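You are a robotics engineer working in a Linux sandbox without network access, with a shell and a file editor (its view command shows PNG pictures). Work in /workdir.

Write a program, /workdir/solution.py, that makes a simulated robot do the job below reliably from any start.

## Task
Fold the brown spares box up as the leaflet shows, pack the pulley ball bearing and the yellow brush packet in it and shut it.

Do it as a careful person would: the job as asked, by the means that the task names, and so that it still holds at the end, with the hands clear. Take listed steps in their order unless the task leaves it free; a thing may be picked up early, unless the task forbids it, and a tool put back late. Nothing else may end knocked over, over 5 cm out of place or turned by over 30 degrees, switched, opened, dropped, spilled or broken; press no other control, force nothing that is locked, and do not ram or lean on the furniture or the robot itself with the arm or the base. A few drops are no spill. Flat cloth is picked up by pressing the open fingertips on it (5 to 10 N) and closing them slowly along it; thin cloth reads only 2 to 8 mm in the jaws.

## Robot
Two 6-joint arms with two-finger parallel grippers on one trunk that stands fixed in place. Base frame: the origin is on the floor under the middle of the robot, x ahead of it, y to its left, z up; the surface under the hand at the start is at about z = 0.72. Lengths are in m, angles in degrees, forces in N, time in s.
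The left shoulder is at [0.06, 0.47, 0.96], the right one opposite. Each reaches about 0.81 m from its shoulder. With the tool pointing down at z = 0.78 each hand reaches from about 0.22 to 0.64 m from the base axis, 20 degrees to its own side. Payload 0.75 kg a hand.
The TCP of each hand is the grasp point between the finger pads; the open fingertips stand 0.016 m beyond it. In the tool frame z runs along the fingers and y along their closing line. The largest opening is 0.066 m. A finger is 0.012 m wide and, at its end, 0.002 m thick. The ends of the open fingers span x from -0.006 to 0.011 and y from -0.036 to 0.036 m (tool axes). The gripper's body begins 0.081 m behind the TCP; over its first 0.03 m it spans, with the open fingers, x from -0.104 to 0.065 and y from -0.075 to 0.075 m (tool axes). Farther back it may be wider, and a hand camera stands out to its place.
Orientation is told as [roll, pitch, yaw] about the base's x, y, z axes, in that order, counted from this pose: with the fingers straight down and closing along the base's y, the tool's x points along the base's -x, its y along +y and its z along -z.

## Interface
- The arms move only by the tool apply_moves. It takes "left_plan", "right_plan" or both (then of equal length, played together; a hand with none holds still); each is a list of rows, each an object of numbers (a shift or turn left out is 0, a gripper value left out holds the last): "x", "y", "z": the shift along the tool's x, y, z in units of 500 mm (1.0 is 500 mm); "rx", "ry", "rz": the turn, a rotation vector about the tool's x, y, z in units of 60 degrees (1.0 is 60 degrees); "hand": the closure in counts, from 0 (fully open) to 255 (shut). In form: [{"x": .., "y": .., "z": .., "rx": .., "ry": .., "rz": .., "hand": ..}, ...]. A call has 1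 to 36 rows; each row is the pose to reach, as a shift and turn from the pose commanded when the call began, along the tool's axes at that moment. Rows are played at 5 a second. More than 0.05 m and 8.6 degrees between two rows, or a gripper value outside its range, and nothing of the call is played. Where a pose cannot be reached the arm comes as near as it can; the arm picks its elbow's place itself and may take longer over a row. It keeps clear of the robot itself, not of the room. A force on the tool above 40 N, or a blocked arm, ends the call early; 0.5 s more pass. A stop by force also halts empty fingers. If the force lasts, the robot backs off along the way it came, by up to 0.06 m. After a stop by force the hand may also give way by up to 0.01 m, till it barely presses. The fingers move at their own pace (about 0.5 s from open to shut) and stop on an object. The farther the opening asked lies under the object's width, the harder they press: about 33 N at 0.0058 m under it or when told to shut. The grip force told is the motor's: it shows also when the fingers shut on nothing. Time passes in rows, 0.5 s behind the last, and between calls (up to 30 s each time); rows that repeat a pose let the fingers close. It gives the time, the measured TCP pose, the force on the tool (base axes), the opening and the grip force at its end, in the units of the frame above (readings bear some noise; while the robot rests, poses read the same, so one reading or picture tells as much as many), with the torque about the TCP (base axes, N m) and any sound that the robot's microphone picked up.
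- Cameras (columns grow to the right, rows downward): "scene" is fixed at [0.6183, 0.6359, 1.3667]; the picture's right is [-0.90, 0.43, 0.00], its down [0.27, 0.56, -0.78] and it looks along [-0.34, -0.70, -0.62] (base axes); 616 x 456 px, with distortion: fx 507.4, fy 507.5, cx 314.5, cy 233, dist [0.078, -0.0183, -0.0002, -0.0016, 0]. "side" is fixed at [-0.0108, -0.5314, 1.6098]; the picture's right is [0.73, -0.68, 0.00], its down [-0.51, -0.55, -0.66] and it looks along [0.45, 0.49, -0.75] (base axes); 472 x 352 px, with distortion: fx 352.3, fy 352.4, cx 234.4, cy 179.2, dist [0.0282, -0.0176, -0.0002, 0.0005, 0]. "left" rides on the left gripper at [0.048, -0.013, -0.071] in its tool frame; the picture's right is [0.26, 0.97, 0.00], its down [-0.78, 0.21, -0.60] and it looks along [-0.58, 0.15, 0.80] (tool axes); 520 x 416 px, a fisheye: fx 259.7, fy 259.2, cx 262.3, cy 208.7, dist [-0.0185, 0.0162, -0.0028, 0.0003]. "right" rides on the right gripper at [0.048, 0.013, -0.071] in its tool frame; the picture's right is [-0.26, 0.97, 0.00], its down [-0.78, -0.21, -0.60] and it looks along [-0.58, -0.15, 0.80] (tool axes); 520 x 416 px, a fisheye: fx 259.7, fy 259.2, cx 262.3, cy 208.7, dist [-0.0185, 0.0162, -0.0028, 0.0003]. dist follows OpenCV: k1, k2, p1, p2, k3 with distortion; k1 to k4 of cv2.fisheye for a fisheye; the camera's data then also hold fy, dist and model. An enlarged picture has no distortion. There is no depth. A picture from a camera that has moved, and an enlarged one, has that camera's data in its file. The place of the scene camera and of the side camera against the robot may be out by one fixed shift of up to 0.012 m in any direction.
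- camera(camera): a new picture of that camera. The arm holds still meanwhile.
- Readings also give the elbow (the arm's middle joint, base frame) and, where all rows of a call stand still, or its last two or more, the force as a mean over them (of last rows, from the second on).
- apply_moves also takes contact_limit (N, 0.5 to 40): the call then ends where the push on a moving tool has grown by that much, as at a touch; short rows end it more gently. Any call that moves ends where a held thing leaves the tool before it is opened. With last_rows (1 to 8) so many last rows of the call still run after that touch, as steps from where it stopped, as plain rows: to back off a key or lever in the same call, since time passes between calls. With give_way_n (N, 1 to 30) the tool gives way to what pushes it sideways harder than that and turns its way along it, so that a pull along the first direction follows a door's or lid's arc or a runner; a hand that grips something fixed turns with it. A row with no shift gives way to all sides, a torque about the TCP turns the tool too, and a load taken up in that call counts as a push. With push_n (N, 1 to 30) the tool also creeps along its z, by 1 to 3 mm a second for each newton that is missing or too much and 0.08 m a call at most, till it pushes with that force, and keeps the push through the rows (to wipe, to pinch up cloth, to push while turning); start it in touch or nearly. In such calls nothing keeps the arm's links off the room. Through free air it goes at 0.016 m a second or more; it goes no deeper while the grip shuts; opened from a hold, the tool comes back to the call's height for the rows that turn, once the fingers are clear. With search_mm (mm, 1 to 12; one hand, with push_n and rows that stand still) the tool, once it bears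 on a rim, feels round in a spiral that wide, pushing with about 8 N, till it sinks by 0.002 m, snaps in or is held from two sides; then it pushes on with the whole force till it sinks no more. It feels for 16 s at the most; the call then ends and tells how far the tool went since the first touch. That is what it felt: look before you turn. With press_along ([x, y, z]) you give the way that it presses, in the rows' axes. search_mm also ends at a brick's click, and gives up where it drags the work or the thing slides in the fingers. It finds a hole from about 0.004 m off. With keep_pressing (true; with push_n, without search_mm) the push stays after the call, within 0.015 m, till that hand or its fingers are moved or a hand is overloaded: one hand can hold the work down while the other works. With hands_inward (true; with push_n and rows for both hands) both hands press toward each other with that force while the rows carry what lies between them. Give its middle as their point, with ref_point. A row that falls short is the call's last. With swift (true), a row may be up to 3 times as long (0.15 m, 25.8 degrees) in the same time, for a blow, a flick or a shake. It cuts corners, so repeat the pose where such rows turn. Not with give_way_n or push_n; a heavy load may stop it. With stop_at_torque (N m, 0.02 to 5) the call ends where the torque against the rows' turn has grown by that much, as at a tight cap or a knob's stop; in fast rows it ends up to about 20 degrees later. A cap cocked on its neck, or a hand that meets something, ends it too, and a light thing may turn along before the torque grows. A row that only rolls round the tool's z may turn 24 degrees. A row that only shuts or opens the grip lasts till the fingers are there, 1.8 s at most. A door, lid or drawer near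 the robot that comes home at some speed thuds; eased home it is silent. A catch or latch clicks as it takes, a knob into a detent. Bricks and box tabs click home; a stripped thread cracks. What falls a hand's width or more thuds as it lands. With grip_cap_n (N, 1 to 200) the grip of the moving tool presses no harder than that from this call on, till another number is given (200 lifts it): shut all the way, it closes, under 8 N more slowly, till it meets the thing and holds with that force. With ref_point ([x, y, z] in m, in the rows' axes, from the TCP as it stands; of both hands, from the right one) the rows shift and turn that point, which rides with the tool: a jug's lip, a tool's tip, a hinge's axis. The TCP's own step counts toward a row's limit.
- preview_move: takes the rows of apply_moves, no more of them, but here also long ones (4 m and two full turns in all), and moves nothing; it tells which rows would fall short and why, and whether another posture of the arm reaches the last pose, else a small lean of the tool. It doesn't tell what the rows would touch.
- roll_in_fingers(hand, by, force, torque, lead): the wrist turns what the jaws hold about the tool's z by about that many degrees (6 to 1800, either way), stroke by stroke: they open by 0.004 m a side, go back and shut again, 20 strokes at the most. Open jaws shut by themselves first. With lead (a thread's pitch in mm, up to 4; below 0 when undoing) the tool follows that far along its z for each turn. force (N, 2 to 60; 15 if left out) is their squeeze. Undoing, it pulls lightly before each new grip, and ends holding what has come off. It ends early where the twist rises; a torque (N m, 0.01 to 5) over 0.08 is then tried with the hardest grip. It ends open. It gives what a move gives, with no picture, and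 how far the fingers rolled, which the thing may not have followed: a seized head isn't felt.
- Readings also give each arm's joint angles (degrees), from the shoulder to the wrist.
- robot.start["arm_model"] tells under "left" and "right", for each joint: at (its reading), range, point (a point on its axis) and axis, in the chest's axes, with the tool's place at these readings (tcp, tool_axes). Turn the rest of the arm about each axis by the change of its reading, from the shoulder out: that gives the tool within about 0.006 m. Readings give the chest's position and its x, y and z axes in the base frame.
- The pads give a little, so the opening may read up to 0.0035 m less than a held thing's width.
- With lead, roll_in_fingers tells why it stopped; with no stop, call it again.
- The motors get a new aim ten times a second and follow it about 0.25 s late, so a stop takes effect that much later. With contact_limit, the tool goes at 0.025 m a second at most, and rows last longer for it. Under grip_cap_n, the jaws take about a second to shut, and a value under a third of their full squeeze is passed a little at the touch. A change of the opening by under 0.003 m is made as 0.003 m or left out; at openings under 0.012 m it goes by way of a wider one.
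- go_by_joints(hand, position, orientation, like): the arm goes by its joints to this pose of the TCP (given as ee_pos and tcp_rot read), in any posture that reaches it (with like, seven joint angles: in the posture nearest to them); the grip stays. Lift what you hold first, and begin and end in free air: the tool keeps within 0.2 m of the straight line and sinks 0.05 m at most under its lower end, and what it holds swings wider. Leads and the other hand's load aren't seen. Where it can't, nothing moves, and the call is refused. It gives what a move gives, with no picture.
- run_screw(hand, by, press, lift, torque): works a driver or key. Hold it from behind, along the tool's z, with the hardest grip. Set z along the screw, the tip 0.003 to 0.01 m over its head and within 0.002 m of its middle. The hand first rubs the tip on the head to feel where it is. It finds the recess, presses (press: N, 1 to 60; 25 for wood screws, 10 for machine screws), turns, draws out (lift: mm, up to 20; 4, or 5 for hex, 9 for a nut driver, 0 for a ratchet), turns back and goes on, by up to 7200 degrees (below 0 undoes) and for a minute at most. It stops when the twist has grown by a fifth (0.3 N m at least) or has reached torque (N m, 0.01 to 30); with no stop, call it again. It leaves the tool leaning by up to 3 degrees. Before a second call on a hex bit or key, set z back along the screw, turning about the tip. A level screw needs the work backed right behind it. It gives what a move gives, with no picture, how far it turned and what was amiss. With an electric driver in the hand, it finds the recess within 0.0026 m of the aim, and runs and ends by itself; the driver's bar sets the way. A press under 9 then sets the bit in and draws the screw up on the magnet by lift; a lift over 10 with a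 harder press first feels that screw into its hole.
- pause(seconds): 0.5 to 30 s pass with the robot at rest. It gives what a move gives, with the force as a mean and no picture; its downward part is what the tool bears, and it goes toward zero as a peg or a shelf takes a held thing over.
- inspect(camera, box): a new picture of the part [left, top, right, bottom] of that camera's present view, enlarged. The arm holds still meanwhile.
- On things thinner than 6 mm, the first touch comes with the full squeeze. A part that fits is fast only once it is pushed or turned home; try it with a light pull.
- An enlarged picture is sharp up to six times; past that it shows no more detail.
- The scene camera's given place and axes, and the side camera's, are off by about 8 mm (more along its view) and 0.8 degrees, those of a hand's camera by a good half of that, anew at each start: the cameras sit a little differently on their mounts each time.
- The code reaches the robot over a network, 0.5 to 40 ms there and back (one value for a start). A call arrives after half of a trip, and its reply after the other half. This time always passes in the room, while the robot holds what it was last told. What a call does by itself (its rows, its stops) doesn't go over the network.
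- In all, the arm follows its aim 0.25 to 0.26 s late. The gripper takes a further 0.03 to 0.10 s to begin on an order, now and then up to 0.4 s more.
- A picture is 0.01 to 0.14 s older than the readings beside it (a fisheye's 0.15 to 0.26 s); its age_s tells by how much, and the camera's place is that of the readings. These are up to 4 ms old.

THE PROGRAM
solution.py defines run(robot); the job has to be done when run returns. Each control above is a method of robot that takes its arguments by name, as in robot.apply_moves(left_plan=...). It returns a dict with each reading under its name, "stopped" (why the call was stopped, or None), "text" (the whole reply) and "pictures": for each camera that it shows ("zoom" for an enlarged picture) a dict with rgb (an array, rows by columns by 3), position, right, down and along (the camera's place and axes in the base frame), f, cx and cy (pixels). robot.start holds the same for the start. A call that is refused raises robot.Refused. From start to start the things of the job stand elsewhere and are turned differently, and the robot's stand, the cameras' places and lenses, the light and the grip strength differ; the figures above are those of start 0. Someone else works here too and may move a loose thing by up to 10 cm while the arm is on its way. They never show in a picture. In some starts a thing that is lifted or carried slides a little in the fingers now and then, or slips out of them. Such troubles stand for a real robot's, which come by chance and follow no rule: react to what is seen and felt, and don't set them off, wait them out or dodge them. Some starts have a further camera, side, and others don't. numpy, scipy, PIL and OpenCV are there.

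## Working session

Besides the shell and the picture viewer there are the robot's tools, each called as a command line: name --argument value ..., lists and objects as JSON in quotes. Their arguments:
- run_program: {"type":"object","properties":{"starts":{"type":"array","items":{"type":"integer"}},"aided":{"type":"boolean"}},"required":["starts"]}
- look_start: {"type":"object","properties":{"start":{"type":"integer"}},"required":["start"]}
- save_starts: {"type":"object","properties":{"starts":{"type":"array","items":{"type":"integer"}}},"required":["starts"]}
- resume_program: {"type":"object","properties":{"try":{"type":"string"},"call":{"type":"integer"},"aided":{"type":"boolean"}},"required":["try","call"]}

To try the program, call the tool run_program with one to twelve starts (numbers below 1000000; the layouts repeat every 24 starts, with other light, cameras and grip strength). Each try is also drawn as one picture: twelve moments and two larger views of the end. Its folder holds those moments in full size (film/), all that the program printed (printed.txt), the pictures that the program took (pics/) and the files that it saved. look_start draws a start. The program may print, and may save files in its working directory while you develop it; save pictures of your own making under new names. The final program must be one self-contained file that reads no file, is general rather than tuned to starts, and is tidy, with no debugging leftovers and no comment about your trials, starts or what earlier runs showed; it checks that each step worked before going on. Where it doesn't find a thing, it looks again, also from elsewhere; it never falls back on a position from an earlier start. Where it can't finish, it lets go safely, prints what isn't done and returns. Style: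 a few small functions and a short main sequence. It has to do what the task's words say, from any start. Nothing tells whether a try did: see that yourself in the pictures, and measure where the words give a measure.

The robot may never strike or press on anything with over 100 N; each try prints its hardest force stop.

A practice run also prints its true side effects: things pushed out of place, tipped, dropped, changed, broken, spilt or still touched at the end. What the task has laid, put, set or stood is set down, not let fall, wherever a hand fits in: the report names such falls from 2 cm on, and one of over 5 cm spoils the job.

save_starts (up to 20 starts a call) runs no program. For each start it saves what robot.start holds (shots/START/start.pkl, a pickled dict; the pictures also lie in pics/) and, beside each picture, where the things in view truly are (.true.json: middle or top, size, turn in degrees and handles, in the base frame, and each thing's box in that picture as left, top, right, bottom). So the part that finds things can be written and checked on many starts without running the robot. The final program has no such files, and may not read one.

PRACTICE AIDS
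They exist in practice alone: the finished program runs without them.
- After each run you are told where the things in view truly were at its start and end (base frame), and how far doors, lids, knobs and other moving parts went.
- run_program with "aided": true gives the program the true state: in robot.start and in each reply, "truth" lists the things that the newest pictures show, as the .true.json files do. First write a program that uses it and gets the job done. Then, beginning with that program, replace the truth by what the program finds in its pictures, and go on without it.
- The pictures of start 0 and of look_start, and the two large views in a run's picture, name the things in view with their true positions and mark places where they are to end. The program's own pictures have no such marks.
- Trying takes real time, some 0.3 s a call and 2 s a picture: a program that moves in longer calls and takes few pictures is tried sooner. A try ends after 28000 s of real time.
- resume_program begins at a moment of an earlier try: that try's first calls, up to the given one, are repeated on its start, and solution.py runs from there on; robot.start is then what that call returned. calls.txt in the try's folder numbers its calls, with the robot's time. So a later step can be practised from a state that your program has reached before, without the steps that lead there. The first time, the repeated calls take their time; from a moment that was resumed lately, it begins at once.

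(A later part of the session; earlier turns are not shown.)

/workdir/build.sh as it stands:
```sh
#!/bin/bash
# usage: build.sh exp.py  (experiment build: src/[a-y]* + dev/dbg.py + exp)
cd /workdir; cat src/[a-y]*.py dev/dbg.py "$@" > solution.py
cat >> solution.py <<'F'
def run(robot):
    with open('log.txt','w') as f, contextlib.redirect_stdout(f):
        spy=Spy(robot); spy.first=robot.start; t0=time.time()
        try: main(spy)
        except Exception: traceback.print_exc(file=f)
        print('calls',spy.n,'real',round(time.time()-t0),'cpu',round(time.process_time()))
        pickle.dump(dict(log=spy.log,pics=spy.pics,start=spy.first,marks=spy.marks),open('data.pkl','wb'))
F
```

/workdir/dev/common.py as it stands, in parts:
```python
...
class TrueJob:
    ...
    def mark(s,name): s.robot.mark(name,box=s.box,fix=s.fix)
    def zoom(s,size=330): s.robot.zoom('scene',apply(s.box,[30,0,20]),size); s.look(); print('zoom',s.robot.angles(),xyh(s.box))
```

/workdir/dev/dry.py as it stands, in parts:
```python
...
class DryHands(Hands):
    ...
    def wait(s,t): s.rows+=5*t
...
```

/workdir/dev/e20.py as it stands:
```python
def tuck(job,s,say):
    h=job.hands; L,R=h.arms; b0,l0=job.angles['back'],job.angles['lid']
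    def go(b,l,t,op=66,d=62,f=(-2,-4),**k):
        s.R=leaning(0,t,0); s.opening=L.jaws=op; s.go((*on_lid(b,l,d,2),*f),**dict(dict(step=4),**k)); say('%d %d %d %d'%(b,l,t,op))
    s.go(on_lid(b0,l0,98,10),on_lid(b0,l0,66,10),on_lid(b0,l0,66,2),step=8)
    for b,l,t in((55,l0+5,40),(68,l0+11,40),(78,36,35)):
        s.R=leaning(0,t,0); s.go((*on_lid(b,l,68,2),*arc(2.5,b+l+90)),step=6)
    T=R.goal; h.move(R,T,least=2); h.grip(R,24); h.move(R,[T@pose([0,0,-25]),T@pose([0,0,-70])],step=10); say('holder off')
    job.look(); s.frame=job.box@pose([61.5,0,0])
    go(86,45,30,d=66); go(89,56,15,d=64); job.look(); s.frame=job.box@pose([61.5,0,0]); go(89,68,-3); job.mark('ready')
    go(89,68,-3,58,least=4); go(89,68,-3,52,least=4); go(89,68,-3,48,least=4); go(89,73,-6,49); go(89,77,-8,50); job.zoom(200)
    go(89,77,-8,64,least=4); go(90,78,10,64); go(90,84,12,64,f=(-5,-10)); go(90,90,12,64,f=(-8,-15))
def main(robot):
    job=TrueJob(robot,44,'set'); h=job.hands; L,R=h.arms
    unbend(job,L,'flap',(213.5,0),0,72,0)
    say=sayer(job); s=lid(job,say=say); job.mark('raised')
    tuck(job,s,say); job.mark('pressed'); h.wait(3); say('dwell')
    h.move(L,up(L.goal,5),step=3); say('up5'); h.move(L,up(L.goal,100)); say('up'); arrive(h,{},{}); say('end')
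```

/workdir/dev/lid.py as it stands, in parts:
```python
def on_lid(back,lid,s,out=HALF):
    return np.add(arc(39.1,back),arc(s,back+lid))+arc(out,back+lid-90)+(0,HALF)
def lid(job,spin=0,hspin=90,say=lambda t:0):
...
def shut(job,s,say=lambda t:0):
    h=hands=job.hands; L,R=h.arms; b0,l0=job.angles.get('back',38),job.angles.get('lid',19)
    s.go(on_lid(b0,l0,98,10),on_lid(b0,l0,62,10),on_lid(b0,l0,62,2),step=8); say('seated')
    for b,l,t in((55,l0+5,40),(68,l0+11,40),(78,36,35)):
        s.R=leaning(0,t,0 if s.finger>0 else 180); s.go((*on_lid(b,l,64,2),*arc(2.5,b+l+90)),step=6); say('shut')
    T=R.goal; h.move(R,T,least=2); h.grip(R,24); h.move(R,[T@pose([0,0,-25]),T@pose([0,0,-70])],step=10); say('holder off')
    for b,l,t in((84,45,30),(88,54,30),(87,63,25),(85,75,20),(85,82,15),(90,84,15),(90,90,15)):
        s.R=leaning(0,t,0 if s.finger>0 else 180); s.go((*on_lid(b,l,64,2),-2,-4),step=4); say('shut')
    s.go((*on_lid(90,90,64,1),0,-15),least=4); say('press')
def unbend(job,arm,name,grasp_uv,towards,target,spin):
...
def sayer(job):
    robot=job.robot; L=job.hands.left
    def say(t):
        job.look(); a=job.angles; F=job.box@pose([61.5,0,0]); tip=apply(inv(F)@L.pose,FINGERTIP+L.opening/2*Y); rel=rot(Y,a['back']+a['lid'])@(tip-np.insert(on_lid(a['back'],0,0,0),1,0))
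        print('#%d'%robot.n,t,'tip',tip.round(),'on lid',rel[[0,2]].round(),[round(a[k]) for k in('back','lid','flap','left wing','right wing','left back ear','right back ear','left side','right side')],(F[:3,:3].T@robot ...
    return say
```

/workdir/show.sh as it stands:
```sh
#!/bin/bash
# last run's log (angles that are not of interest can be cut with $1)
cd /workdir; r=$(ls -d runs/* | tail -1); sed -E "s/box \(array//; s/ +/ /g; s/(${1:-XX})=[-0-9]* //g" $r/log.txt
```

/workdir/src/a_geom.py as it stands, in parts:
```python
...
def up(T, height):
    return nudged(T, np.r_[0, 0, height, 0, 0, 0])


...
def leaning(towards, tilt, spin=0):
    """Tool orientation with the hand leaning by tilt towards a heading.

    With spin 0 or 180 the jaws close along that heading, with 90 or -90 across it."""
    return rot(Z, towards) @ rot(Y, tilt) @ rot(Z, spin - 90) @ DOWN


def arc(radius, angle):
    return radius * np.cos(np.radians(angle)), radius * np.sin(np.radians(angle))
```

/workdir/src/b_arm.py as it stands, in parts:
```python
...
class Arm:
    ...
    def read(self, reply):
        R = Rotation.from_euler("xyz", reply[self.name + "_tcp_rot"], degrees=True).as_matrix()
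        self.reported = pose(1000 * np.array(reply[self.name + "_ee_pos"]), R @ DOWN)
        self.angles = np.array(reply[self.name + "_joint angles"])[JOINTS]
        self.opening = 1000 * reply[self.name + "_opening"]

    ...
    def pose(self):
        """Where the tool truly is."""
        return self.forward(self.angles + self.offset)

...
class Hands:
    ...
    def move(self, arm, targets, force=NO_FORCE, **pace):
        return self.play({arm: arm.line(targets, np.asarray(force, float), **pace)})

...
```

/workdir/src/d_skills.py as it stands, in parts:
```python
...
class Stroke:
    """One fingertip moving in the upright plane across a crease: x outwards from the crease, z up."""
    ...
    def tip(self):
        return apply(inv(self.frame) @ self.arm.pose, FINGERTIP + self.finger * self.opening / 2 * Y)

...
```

```bash
cd /workdir; python3 - <<'E'
s=open('dev/e20.py').read()
s=s.replace("((55,l0+5,40),(68,l0+11,40),(78,36,35))","((60,l0+5,40),(80,l0+11,40),(90,28,35),(90,36,35))").replace("*arc(2.5,b+l+90)),step=6)","*arc(3.5,b+l+90)),step=6); say('a')")
s=s.replace("    T=R.goal;","    go(84,42,30,d=66)\n    T=R.goal;").replace("go(86,45,30,d=66); ","go(86,48,25,d=66); ")
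s=s.replace("job=TrueJob(robot,44,'set')","job=TrueJob(robot,46,'raised')").replace("    unbend(job,L,'flap',(213.5,0),0,72,0)\n","").replace("s=lid(job,say=say); job.mark('raised')","s=Stroke(h,L,job.box@pose([61.5,0,0]),0,40,66)")
open('dev/e20.py','w').write(s)
E
./build.sh dev/common.py dev/lid.py dev/e20.py
```

```text
(no output)
```

resume_program --try "046_start3" --call 554 --aided true

```text
start 3: the program ran to its end; ended at 1184 s after 26 calls; force stops 0; side effects: none; picture: runs/047_start3/film.png
truly, at the start (base frame, m): brown spares box middle [0.324, -0.033, 0.721], turned -92.0 degrees; pulley ball bearing middle [0.393, 0.183, 0.731], turned 169.0 degrees; brown spares box inside top [0.325, -0.033, 0.723], turned -92.0 degrees; yellow brush packet middle [0.416, -0.233, 0.731], turned -55.0 degrees; brown spares box right back ear middle [0.401, -0.136, 0.721], turned to 0.0 degrees (shut 90.0, open 0.0); brown spares box right side middle [0.32, -0.134, 0.721], turned to 0.0 degrees (shut 90.0, open 0.0); brown spares box right lid wing middle [0.48, -0.129, 0.721], turned to 0.0 degrees (shut 90.0, open 0.0); brown spares box left side middle [0.327, 0.068, 0.721], turned to 0.0 degrees (shut 90.0, open 0.0); brown spares box right front ear middle [0.238, -0.131, 0.721], turned to -0.0 degrees (shut 90.0, open 0.0); brown spares box left back ear middle [0.407, 0.065, 0.721], turned to 0.0 degrees (shut 90.0, open 0.0); brown spares box back wall middle [0.405, -0.035, 0.721], turned to -0.0 degrees (shut 90.0, open 0.0); brown spares box left front ear middle [0.244, 0.071, 0.721], turned to -0.0 degrees (shut 90.0, open 0.0); brown spares box lid middle [0.481, -0.038, 0.721], turned to -0.0 degrees (shut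 90.0, open 0.0); brown spares box left lid wing middle [0.486, 0.053, 0.721], turned to 0.0 degrees (shut 90.0, open 0.0); brown spares box front wall middle [0.242, -0.03, 0.721], turned to -0.0 degrees (shut 90.0, open 0.0); brown spares box wall top middle [0.219, -0.03, 0.721], turned to -0.0 degrees (shut 90.0, open 0.0)
truly, at the end (base frame, m): brown spares box middle [0.307, -0.022, 0.721], turned -13.0 degrees; pulley ball bearing middle [0.277, -0.007, 0.734], turned 154.0 degrees; brown spares box inside top [0.307, -0.02, 0.723], turned -13.0 degrees; yellow brush packet middle [0.341, -0.023, 0.734], turned -104.0 degrees; brown spares box lid flap middle [0.323, 0.047, 0.864], turned to 89.3 degrees (shut 90.0, open 0.0); brown spares box lid middle [0.327, 0.062, 0.808], turned to 40.8 degrees (shut 90.0, open 0.0); leaflet middle [0.635, -0.406, 0.853], turned -93.0 degrees; brown spares box left lid wing middle [0.248, 0.066, 0.81], turned to 87.4 degrees (shut 90.0, open 0.0); brown spares box wall top middle [0.293, -0.079, 0.761], turned to 83.8 degrees (shut 90.0, open 0.0); brown spares box right lid wing middle [0.399, 0.03, 0.81], turned to 87.6 degrees (shut 90.0, open 0.0); brown spares box front wall middle [0.292, -0.082, 0.741], turned to 89.2 degrees (shut 90.0, open 0.0); brown spares box inner wall middle [0.294, -0.075, 0.742], turned to 95.1 degrees (shut 90.0, open 0.0); brown spares box back wall middle [0.324, 0.05, 0.736], turned to 49.7 degrees (shut 90.0, open 0.0); brown spares box left front ear middle [0.237, -0.065, 0.741], turned to 89.5 degrees (shut 90.0, open 0.0); brown spares box right side middle [0.386, -0.041, 0.741], turned to 90.3 degrees (shut 90.0, open 0.0); brown spares box left back ear middle [0.262,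 0.049, 0.741], turned to 89.4 degrees (shut 90.0, open 0.0)
truly, parts that move: brown spares box right back ear turns from 90 (shut) to 0 (open) degrees: 0 at the start, 0 to 90.4 on the way, 90.4 at the end; brown spares box right side turns from 90 (shut) to 0 (open) degrees: 0 at the start, 0 to 90.3 on the way, 90.3 at the end; brown spares box right lid wing turns from 90 (shut) to 0 (open) degrees: 0 at the start, 0 to 87.6 on the way, 87.6 at the end; brown spares box left side turns from 90 (shut) to 0 (open) degrees: 0 at the start, 0 to 89 on the way, 88.9 at the end; brown spares box right front ear turns from 90 (shut) to 0 (open) degrees: -0 at the start, -0 to 89.5 on the way, 89.5 at the end; brown spares box left back ear turns from 90 (shut) to 0 (open) degrees: 0 at the start, 0 to 90.1 on the way, 89.4 at the end; brown spares box back wall turns from 90 (shut) to 0 (open) degrees: -0 at the start, -0 to 90.9 on the way, 49.7 at the end; brown spares box left front ear turns from 90 (shut) to 0 (open) degrees: -0 at the start, -0 to 89.5 on the way, 89.5 at the end
```

```bash
cd /workdir; ./show.sh 'LBE|RBE|LFE|RFE|front|rim|inner' | grep -v pinch
```

```text
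#556 a tip [ 32. 5. 103.] on lid [68. -3.] [67, 11, 82, 87, 87, 90, 90, 89, 90] [ 0. 1. -7.] [306. -2. 79.] 0
#557 a tip [ -9. 8. 106.] on lid [67. -3.] [87, 14, 82, 87, 87, 90, 90, 89, 90] [8. 8. 2.] [306. -2. 79.] 0
#558 a tip [-33. 7. 98.] on lid [66. -3.] [91, 31, 82, 87, 87, 90, 90, 89, 90] [10. 8. 2.] [306. -2. 79.] 0
#559 a tip [-40. 6. 95.] on lid [67. -3.] [91, 38, 82, 87, 87, 90, 90, 89, 90] [9. 8. 3.] [306. -2. 79.] 0
#560 84 42 30 66 tip [-35. 6. 92.] on lid [62. -3.] [91, 36, 82, 87, 87, 90, 90, 89, 90] [8. 9. 3.] [306. -2. 79.] 0
#563 holder off tip [-33. 6. 92.] on lid [61. -3.] [91, 35, 82, 87, 87, 90, 90, 89, 90] [7. 7. 3.] [306. -4. 78.] 0
#564 86 48 25 66 tip [-40. 6. 85.] on lid [60. -2.] [91, 43, 82, 87, 87, 90, 90, 89, 90] [11. 9. 2.] [306. -6. 78.] 0
#565 89 56 15 66 tip [-49. 6. 74.] on lid [59. -2.] [91, 56, 82, 87, 88, 90, 90, 89, 90] [12. 10. 3.] [306. -7. 78.] 0
#566 89 68 -3 66 tip [-53. 4. 70.] on lid [60. -1.] [91, 61, 82, 87, 88, 90, 90, 89, 90] [19. 11. 8.] [308. -11. 78.] 0
MARK ready call 566
#567 89 68 -3 58 tip [-54. 4. 70.] on lid [61. -2.] [90, 62, 96, 87, 88, 90, 90, 89, 90] [-14. -12. 2.] [306. -14. 78.] 0
#568 89 68 -3 52 tip [-55. 4. 70.] on lid [62. -2.] [90, 63, 105, 87, 88, 90, 90, 89, 90] [-15. -12. 3.] [306. -14. 78.] 0
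#569 89 68 -3 48 tip [-56. 5. 71.] on lid [63. -2.] [90, 63, 112, 87, 88, 90, 90, 89, 90] [-15. -13. 2.] [306. -14. 77.] 0
#570 89 73 -6 49 tip [-54. 5. 65.] on lid [62. -1.] [86, 72, 112, 87, 88, 90, 90, 89, 90] [19. 12. 8.] [306. -14. 78.] 0
#571 89 77 -8 50 tip [-55. 3. 62.] on lid [62. -1.] [86, 75, 112, 87, 88, 90, 90, 89, 90] [22. 14. 9.] [308. -13. 78.] 0
zoom back=86 lid=75 flap=112 LS=89 LW=87 RS=90 RW=88 [308.5 -13.2 78.2]
#573 89 77 -8 64 tip [-50. 0. 63.] on lid [56. -2.] [88, 70, 93, 87, 88, 90, 90, 89, 90] [25. 15. 10.] [310. -13. 78.] 0
#574 90 78 10 64 tip [-53. 1. 58.] on lid [55. -1.] [91, 73, 92, 87, 88, 90, 90, 89, 90] [-11. -12. 2.] [304. -16. 77.] 0
#575 90 84 12 64 tip [-54. 1. 58.] on lid [56. -2.] [91, 73, 92, 87, 88, 90, 90, 89, 90] [-2. -8. 11.] [304. -18. 77.] 0
#576 90 90 12 64 tip [-53. 2. 58.] on lid [55. -1.] [91, 73, 92, 87, 88, 90, 90, 89, 90] [16. 5. 31.] [304. -22. 77.] 0
MARK pressed call 576
#577 dwell tip [-54. 1. 58.] on lid [56. -2.] [91, 73, 92, 87, 88, 90, 90, 89, 90] [14. 4. 32.] [304. -22. 77.] 0
#578 up5 tip [-51. 2. 57.] on lid [55. -2.] [88, 76, 90, 87, 88, 90, 90, 89, 90] [-7. -7. 0.] [304. -22. 77.] 0
#579 up tip [-46. 2. 146.] on lid [ 78. -86.] [87, 75, 89, 87, 88, 90, 90, 89, 90] [ 1. -0. -6.] [304. -22. 77.] 0
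#580 end tip [330. 26. 252.] on lid [ 218. -307.] [50, 41, 89, 87, 88, 90, 90, 89, 90] [-3. -9. 0.] [304. -22. 77.] 0
calls 580 real 49 cpu 1
```

```bash
cd /workdir; cat > dev/e21.py <<'E'
def main(robot):
    job=TrueJob(robot,47,'ready'); h=job.hands; L,R=h.arms
    say=sayer(job); s=Stroke(h,L,job.box@pose([61.5,0,0]),0,40,66); fz=[-8]
    def go(b,l,t,op=66,d=60,fx=-2,n=1,**k):
        s.R=leaning(0,t,0); s.opening=L.jaws=op; P=on_lid(b,l,d,2)
        for i in range(n):
            s.go((*P,fx,fz[0]),**dict(dict(step=4,least=3),**k)); fz[0]=float(np.clip(fz[0]-0.8*(s.tip()[2]-P[1]),-25,0))
        say('%d %d %d %d fz %.0f'%(b,l,t,op,fz[0]))
    go(90,67,0,n=2); go(90,68,0,54); go(90,73,-2,54,n=2); go(90,78,-2,54,n=2); job.mark('in')
    go(90,78,0,66); go(90,80,12); go(90,84,15,n=2); go(90,88,15,n=2); go(90,92,15,n=2)
    job.mark('pressed'); h.wait(3); say('dwell')
    h.move(L,L.goal,least=3); say('slack'); h.move(L,up(L.goal,8),step=3); say('up8'); h.move(L,up(L.goal,130)); say('up'); h.wait(10); say('end'); job.zoom(250)
E
./build.sh dev/common.py dev/lid.py dev/e21.py
```

```text
(no output)
```

resume_program --try "047_start3" --call 566 --aided true

```text
start 3: the program ran to its end; ended at 1198 s after 21 calls; force stops 0; side effects: none; picture: runs/048_start3/film.png
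truly, at the start (base frame, m): brown spares box middle [0.324, -0.033, 0.721], turned -92.0 degrees; pulley ball bearing middle [0.393, 0.183, 0.731], turned 169.0 degrees; brown spares box inside top [0.325, -0.033, 0.723], turned -92.0 degrees; yellow brush packet middle [0.416, -0.233, 0.731], turned -55.0 degrees; brown spares box right back ear middle [0.401, -0.136, 0.721], turned to 0.0 degrees (shut 90.0, open 0.0); brown spares box right side middle [0.32, -0.134, 0.721], turned to 0.0 degrees (shut 90.0, open 0.0); brown spares box right lid wing middle [0.48, -0.129, 0.721], turned to 0.0 degrees (shut 90.0, open 0.0); brown spares box left side middle [0.327, 0.068, 0.721], turned to 0.0 degrees (shut 90.0, open 0.0); brown spares box right front ear middle [0.238, -0.131, 0.721], turned to -0.0 degrees (shut 90.0, open 0.0); brown spares box left back ear middle [0.407, 0.065, 0.721], turned to 0.0 degrees (shut 90.0, open 0.0); brown spares box back wall middle [0.405, -0.035, 0.721], turned to -0.0 degrees (shut 90.0, open 0.0); brown spares box left front ear middle [0.244, 0.071, 0.721], turned to -0.0 degrees (shut 90.0, open 0.0); brown spares box lid middle [0.481, -0.038, 0.721], turned to -0.0 degrees (shut 90.0, open 0.0); brown spares box left lid wing middle [0.486, 0.053, 0.721], turned to 0.0 degrees (shut 90.0, open 0.0); brown spares box front wall middle [0.242, -0.03, 0.721], turned to -0.0 degrees (shut 90.0, open 0.0); brown spares box wall top middle [0.219, -0.03, 0.721], turned to -0.0 degrees (shut 90.0, open 0.0)
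truly, at the end (base frame, m): brown spares box middle [0.31, -0.013, 0.721], turned -13.0 degrees; pulley ball bearing middle [0.279, 0.002, 0.734], turned 155.0 degrees; brown spares box inside top [0.31, -0.011, 0.723], turned -13.0 degrees; yellow brush packet middle [0.344, -0.013, 0.734], turned -103.0 degrees; brown spares box right side middle [0.39, -0.03, 0.741], turned to 90.3 degrees (shut 90.0, open 0.0); brown spares box lid flap middle [0.318, 0.024, 0.855], turned to 91.3 degrees (shut 90.0, open 0.0); brown spares box wall top middle [0.297, -0.07, 0.761], turned to 80.5 degrees (shut 90.0, open 0.0); brown spares box inner wall middle [0.298, -0.066, 0.742], turned to 98.3 degrees (shut 90.0, open 0.0); brown spares box front wall middle [0.297, -0.073, 0.741], turned to 89.3 degrees (shut 90.0, open 0.0); brown spares box right lid wing middle [0.398, 0.024, 0.805], turned to 87.6 degrees (shut 90.0, open 0.0); brown spares box right back ear middle [0.381, 0.032, 0.741], turned to 89.2 degrees (shut 90.0, open 0.0); brown spares box lid middle [0.325, 0.054, 0.806], turned to 55.1 degrees (shut 90.0, open 0.0); brown spares box left front ear middle [0.241, -0.057, 0.741], turned to 89.5 degrees (shut 90.0, open 0.0); brown spares box left lid wing middle [0.246, 0.057, 0.804], turned to 87.4 degrees (shut 90.0, open 0.0); brown spares box back wall middle [0.326, 0.059, 0.737], turned to 52.2 degrees (shut 90.0, open 0.0); brown spares box left side middle [0.23, 0.005, 0.741], turned to 89.4 degrees (shut 90.0, open 0.0)
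truly, parts that move: brown spares box right back ear turns from 90 (shut) to 0 (open) degrees: 0 at the start, 0 to 90.1 on the way, 89.2 at the end; brown spares box right side turns from 90 (shut) to 0 (open) degrees: 0 at the start, 0 to 90.3 on the way, 90.3 at the end; brown spares box right lid wing turns from 90 (shut) to 0 (open) degrees: 0 at the start, 0 to 87.6 on the way, 87.6 at the end; brown spares box left side turns from 90 (shut) to 0 (open) degrees: 0 at the start, 0 to 89.4 on the way, 89.4 at the end; brown spares box right front ear turns from 90 (shut) to 0 (open) degrees: -0 at the start, -0 to 89.5 on the way, 89.5 at the end; brown spares box left back ear turns from 90 (shut) to 0 (open) degrees: 0 at the start, 0 to 90.3 on the way, 89.2 at the end; brown spares box back wall turns from 90 (shut) to 0 (open) degrees: -0 at the start, -0 to 90.7 on the way, 52.2 at the end; brown spares box left front ear turns from 90 (shut) to 0 (open) degrees: -0 at the start, -0 to 89.5 on the way, 89.5 at the end
```

```bash
cd /workdir; ./show.sh 'LBE|RBE|LFE|RFE|front|rim|inner' | grep -v pinch
```

```text
#568 90 67 0 66 fz -7 tip [-56. 4. 66.] on lid [61. -2.] [91, 67, 82, 87, 88, 90, 90, 89, 90] [-12. -10. 4.] [308. -12. 78.] 0
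#569 90 68 0 54 fz -7 tip [-57. 4. 65.] on lid [62. -2.] [89, 69, 94, 87, 88, 90, 90, 89, 90] [-10. -10. 3.] [306. -14. 77.] 0
#571 90 73 -2 54 fz -3 tip [-55. 5. 57.] on lid [61. -1.] [85, 80, 95, 87, 88, 89, 90, 89, 90] [20. 14. 6.] [306. -14. 77.] 0
#573 90 78 -2 54 fz -5 tip [-58. 1. 56.] on lid [61. -1.] [88, 79, 94, 87, 88, 89, 90, 89, 90] [ 2. -1. 7.] [308. -14. 77.] 0
MARK in call 573
#574 90 78 0 66 fz -3 tip [-53. 1. 53.] on lid [57. -1.] [87, 82, 92, 87, 88, 89, 90, 89, 90] [-12. -13. -1.] [308. -14. 77.] 0
#575 90 80 12 66 fz -1 tip [-59. 5. 51.] on lid [60. -2.] [90, 83, 95, 87, 88, 90, 90, 89, 90] [-14. -13. -5.] [306. -14. 77.] 0
#577 90 84 15 66 fz -2 tip [-62. 4. 49.] on lid [62. -2.] [91, 83, 95, 87, 88, 90, 90, 89, 90] [-12. -11. -4.] [306. -14. 77.] 0
#579 90 88 15 66 fz -1 tip [-62. 4. 42.] on lid [62. -2.] [90, 90, 92, 87, 88, 90, 90, 89, 90] [7. 5. 3.] [306. -13. 77.] 0
#581 90 92 15 66 fz -0 tip [-63. 4. 40.] on lid [63. -2.] [91, 92, 92, 87, 88, 90, 90, 89, 90] [-3. -4. 4.] [306. -13. 77.] 0
MARK pressed call 581
#582 dwell tip [-63. 4. 39.] on lid [62. -2.] [90, 93, 92, 87, 88, 90, 90, 89, 90] [-3. -2. 3.] [306. -13. 77.] 0
#583 slack tip [-63. 4. 39.] on lid [63. -2.] [90, 93, 92, 87, 88, 90, 90, 89, 90] [-3. 1. 4.] [306. -13. 77.] 0
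#584 up8 tip [-58. 3. 47.] on lid [61. -2.] [86, 89, 91, 87, 88, 89, 90, 89, 90] [ 1. 2. -5.] [306. -12. 77.] 0
#585 up tip [-56. -2. 178.] on lid [162. 33.] [52, 55, 91, 87, 88, 89, 89, 89, 90] [-1. -1. -7.] [306. -13. 77.] 0
#586 end tip [-57. -3. 183.] on lid [167. 32.] [52, 55, 91, 87, 88, 89, 89, 89, 90] [-4. -4. -3.] [306. -13. 77.] 0
zoom back=52 lid=55 flap=91 LS=89 LW=87 RS=90 RW=88 [306.5 -13.2 77.2]
calls 587 real 50 cpu 1
```

```bash
cd /workdir
cat > dev/e22.py <<'E'
def main(robot):
    job=TrueJob(robot,48,'pressed'); h=job.hands; L,R=h.arms
    say=sayer(job)
    for i in range(5): h.wait(30)
    say('dwell'); h.move(L,up(L.goal,8),step=3); say('up8'); h.move(L,up(L.goal,130)); say('up'); h.wait(10); say('end')
E
./build.sh dev/common.py dev/lid.py dev/e22.py
```

```text
(no output)
```

resume_program --try "048_start3" --call 581 --aided true

```text
start 3: the program ran to its end; ended at 1346 s after 8 calls; force stops 0; side effects: none; picture: runs/049_start3/film.png
truly, at the start (base frame, m): brown spares box middle [0.324, -0.033, 0.721], turned -92.0 degrees; pulley ball bearing middle [0.393, 0.183, 0.731], turned 169.0 degrees; brown spares box inside top [0.325, -0.033, 0.723], turned -92.0 degrees; yellow brush packet middle [0.416, -0.233, 0.731], turned -55.0 degrees; brown spares box right back ear middle [0.401, -0.136, 0.721], turned to 0.0 degrees (shut 90.0, open 0.0); brown spares box right side middle [0.32, -0.134, 0.721], turned to 0.0 degrees (shut 90.0, open 0.0); brown spares box right lid wing middle [0.48, -0.129, 0.721], turned to 0.0 degrees (shut 90.0, open 0.0); brown spares box left side middle [0.327, 0.068, 0.721], turned to 0.0 degrees (shut 90.0, open 0.0); brown spares box right front ear middle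 [0.238, -0.131, 0.721], turned to -0.0 degrees (shut 90.0, open 0.0); brown spares box left back ear middle [0.407, 0.065, 0.721], turned to 0.0 degrees (shut 90.0, open 0.0); brown spares box back wall middle [0.405, -0.035, 0.721], turned to -0.0 degrees (shut 90.0, open 0.0); brown spares box left front ear middle [0.244, 0.071, 0.721], turned to -0.0 degrees (shut 90.0, open 0.0); brown spares box lid middle [0.481, -0.038, 0.721], turned to -0.0 degrees (shut 90.0, open 0.0); brown spares box left lid wing middle [0.486, 0.053, 0.721], turned to 0.0 degrees (shut 90.0, open 0.0); brown spares box front wall middle [0.242, -0.03, 0.721], turned to -0.0 degrees (shut 90.0, open 0.0); brown spares box wall top middle [0.219, -0.03, 0.721], turned to -0.0 degrees (shut 90.0, open 0.0)
truly, at the end (base frame, m): brown spares box middle [0.309, -0.014, 0.721], turned -13.0 degrees; pulley ball bearing middle [0.279, 0.001, 0.734], turned 155.0 degrees; brown spares box inside top [0.31, -0.012, 0.723], turned -13.0 degrees; yellow brush packet middle [0.344, -0.014, 0.734], turned -103.0 degrees; brown spares box right side middle [0.389, -0.032, 0.741], turned to 90.1 degrees (shut 90.0, open 0.0); brown spares box lid flap middle [0.317, 0.021, 0.855], turned to 90.4 degrees (shut 90.0, open 0.0); brown spares box wall top middle [0.297, -0.071, 0.761], turned to 80.6 degrees (shut 90.0, open 0.0); brown spares box inner wall middle [0.297, -0.067, 0.742], turned to 98.2 degrees (shut 90.0, open 0.0); brown spares box front wall middle [0.296, -0.074, 0.741], turned to 89.3 degrees (shut 90.0, open 0.0); brown spares box right lid wing middle [0.397, 0.021, 0.804], turned to 87.6 degrees (shut 90.0, open 0.0); brown spares box right back ear middle [0.38, 0.03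, 0.741], turned to 89.1 degrees (shut 90.0, open 0.0); brown spares box lid middle [0.324, 0.052, 0.806], turned to 55.9 degrees (shut 90.0, open 0.0); brown spares box left lid wing middle [0.245, 0.055, 0.804], turned to 87.5 degrees (shut 90.0, open 0.0); brown spares box back wall middle [0.325, 0.058, 0.737], turned to 52.2 degrees (shut 90.0, open 0.0); brown spares box left side middle [0.23, 0.004, 0.741], turned to 89.4 degrees (shut 90.0, open 0.0); brown spares box left back ear middle [0.264, 0.057, 0.741], turned to 87.9 degrees (shut 90.0, open 0.0)
truly, parts that move: brown spares box right back ear turns from 90 (shut) to 0 (open) degrees: 0 at the start, 0 to 90.1 on the way, 89.1 at the end; brown spares box right side turns from 90 (shut) to 0 (open) degrees: 0 at the start, 0 to 90.3 on the way, 90.1 at the end; brown spares box right lid wing turns from 90 (shut) to 0 (open) degrees: 0 at the start, 0 to 87.6 on the way, 87.6 at the end; brown spares box left side turns from 90 (shut) to 0 (open) degrees: 0 at the start, 0 to 89.4 on the way, 89.4 at the end; brown spares box right front ear turns from 90 (shut) to 0 (open) degrees: -0 at the start, -0 to -0 on the way, -0 at the end; brown spares box left back ear turns from 90 (shut) to 0 (open) degrees: 0 at the start, 0 to 90.3 on the way, 87.9 at the end; brown spares box back wall turns from 90 (shut) to 0 (open) degrees: -0 at the start, -0 to 90.7 on the way, 52.2 at the end; brown spares box left front ear turns from 90 (shut) to 0 (open) degrees: -0 at the start, -0 to -0 on the way, -0 at the end
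```

```bash
cd /workdir; ./show.sh 'LBE|RBE|LFE|RFE|front|rim|inner' | grep -v pinch
```

```text
#586 dwell tip [-63. 5. 38.] on lid [63. -2.] [90, 93, 91, 88, 88, 90, 90, 89, 90] [ 0. -0. 4.] [306. -13. 77.] 0
#587 up8 tip [-58. 2. 47.] on lid [61. -2.] [86, 89, 90, 88, 88, 89, 89, 89, 90] [-1. -0. -5.] [306. -13. 77.] 0
#588 up tip [-54. -3. 178.] on lid [163. 29.] [52, 56, 90, 88, 88, 88, 89, 89, 90] [-1. -1. -6.] [306. -14. 77.] 0
#589 end tip [-56. -4. 185.] on lid [170. 28.] [52, 56, 90, 88, 88, 88, 89, 89, 90] [-1. -0. -4.] [306. -14. 77.] 0
calls 589 real 171 cpu 1
```

```bash
cd /workdir && ls dev src runs | head -120 && cat build.sh show.sh
```

```text
dev:
all.pkl
cal.pkl
clear.py
common.py
dbg.py
dry.py
e10.py
e11.py
e12.py
e13.py
e14.py
e15.py
e16.py
e17.py
e18.py
e19.py
e20.py
e21.py
e22.py
e4.py
e5.py
e6.py
e7.py
e8.py
e9.py
kin0.pkl
layouts.py
lid.py
obs5.pkl
off.py
scan.py

runs:
003_start1
004_start1
005_start3
006_start16
007_start10
008_start19
009_start19
010_start2
011_start19
012_start3
013_start3
014_start3
015_start3
016_start3
017_start3
018_start3
019_start3
020_start3
021_start3
022_start3
023_start3
024_start3
025_start3
026_start3
027_start3
028_start3
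029_start3
030_start3
031_start3
032_start3
033_start3
034_start3
035_start3
036_start3
037_start3
038_start3
039_start3
040_start3
041_start3
042_start3
043_start3
044_start3
045_start3
046_start3
047_start3
048_start3
049_start3

src:
a_geom.py
b_arm.py
c_vision.py
d_skills.py
#!/bin/bash
# usage: build.sh exp.py  (experiment build: src/[a-y]* + dev/dbg.py + exp)
cd /workdir; cat src/[a-y]*.py dev/dbg.py "$@" > solution.py
cat >> solution.py <<'F'
def run(robot):
    with open('log.txt','w') as f, contextlib.redirect_stdout(f):
        spy=Spy(robot); spy.first=robot.start; t0=time.time()
        try: main(spy)
        except Exception: traceback.print_exc(file=f)
        print('calls',spy.n,'real',round(time.time()-t0),'cpu',round(time.process_time()))
        pickle.dump(dict(log=spy.log,pics=spy.pics,start=spy.first,marks=spy.marks),open('data.pkl','wb'))
F
#!/bin/bash
# last run's log (angles that are not of interest can be cut with $1)
cd /workdir; r=$(ls -d runs/* | tail -1); sed -E "s/box \(array//; s/ +/ /g; s/(${1:-XX})=[-0-9]* //g" $r/log.txt
```

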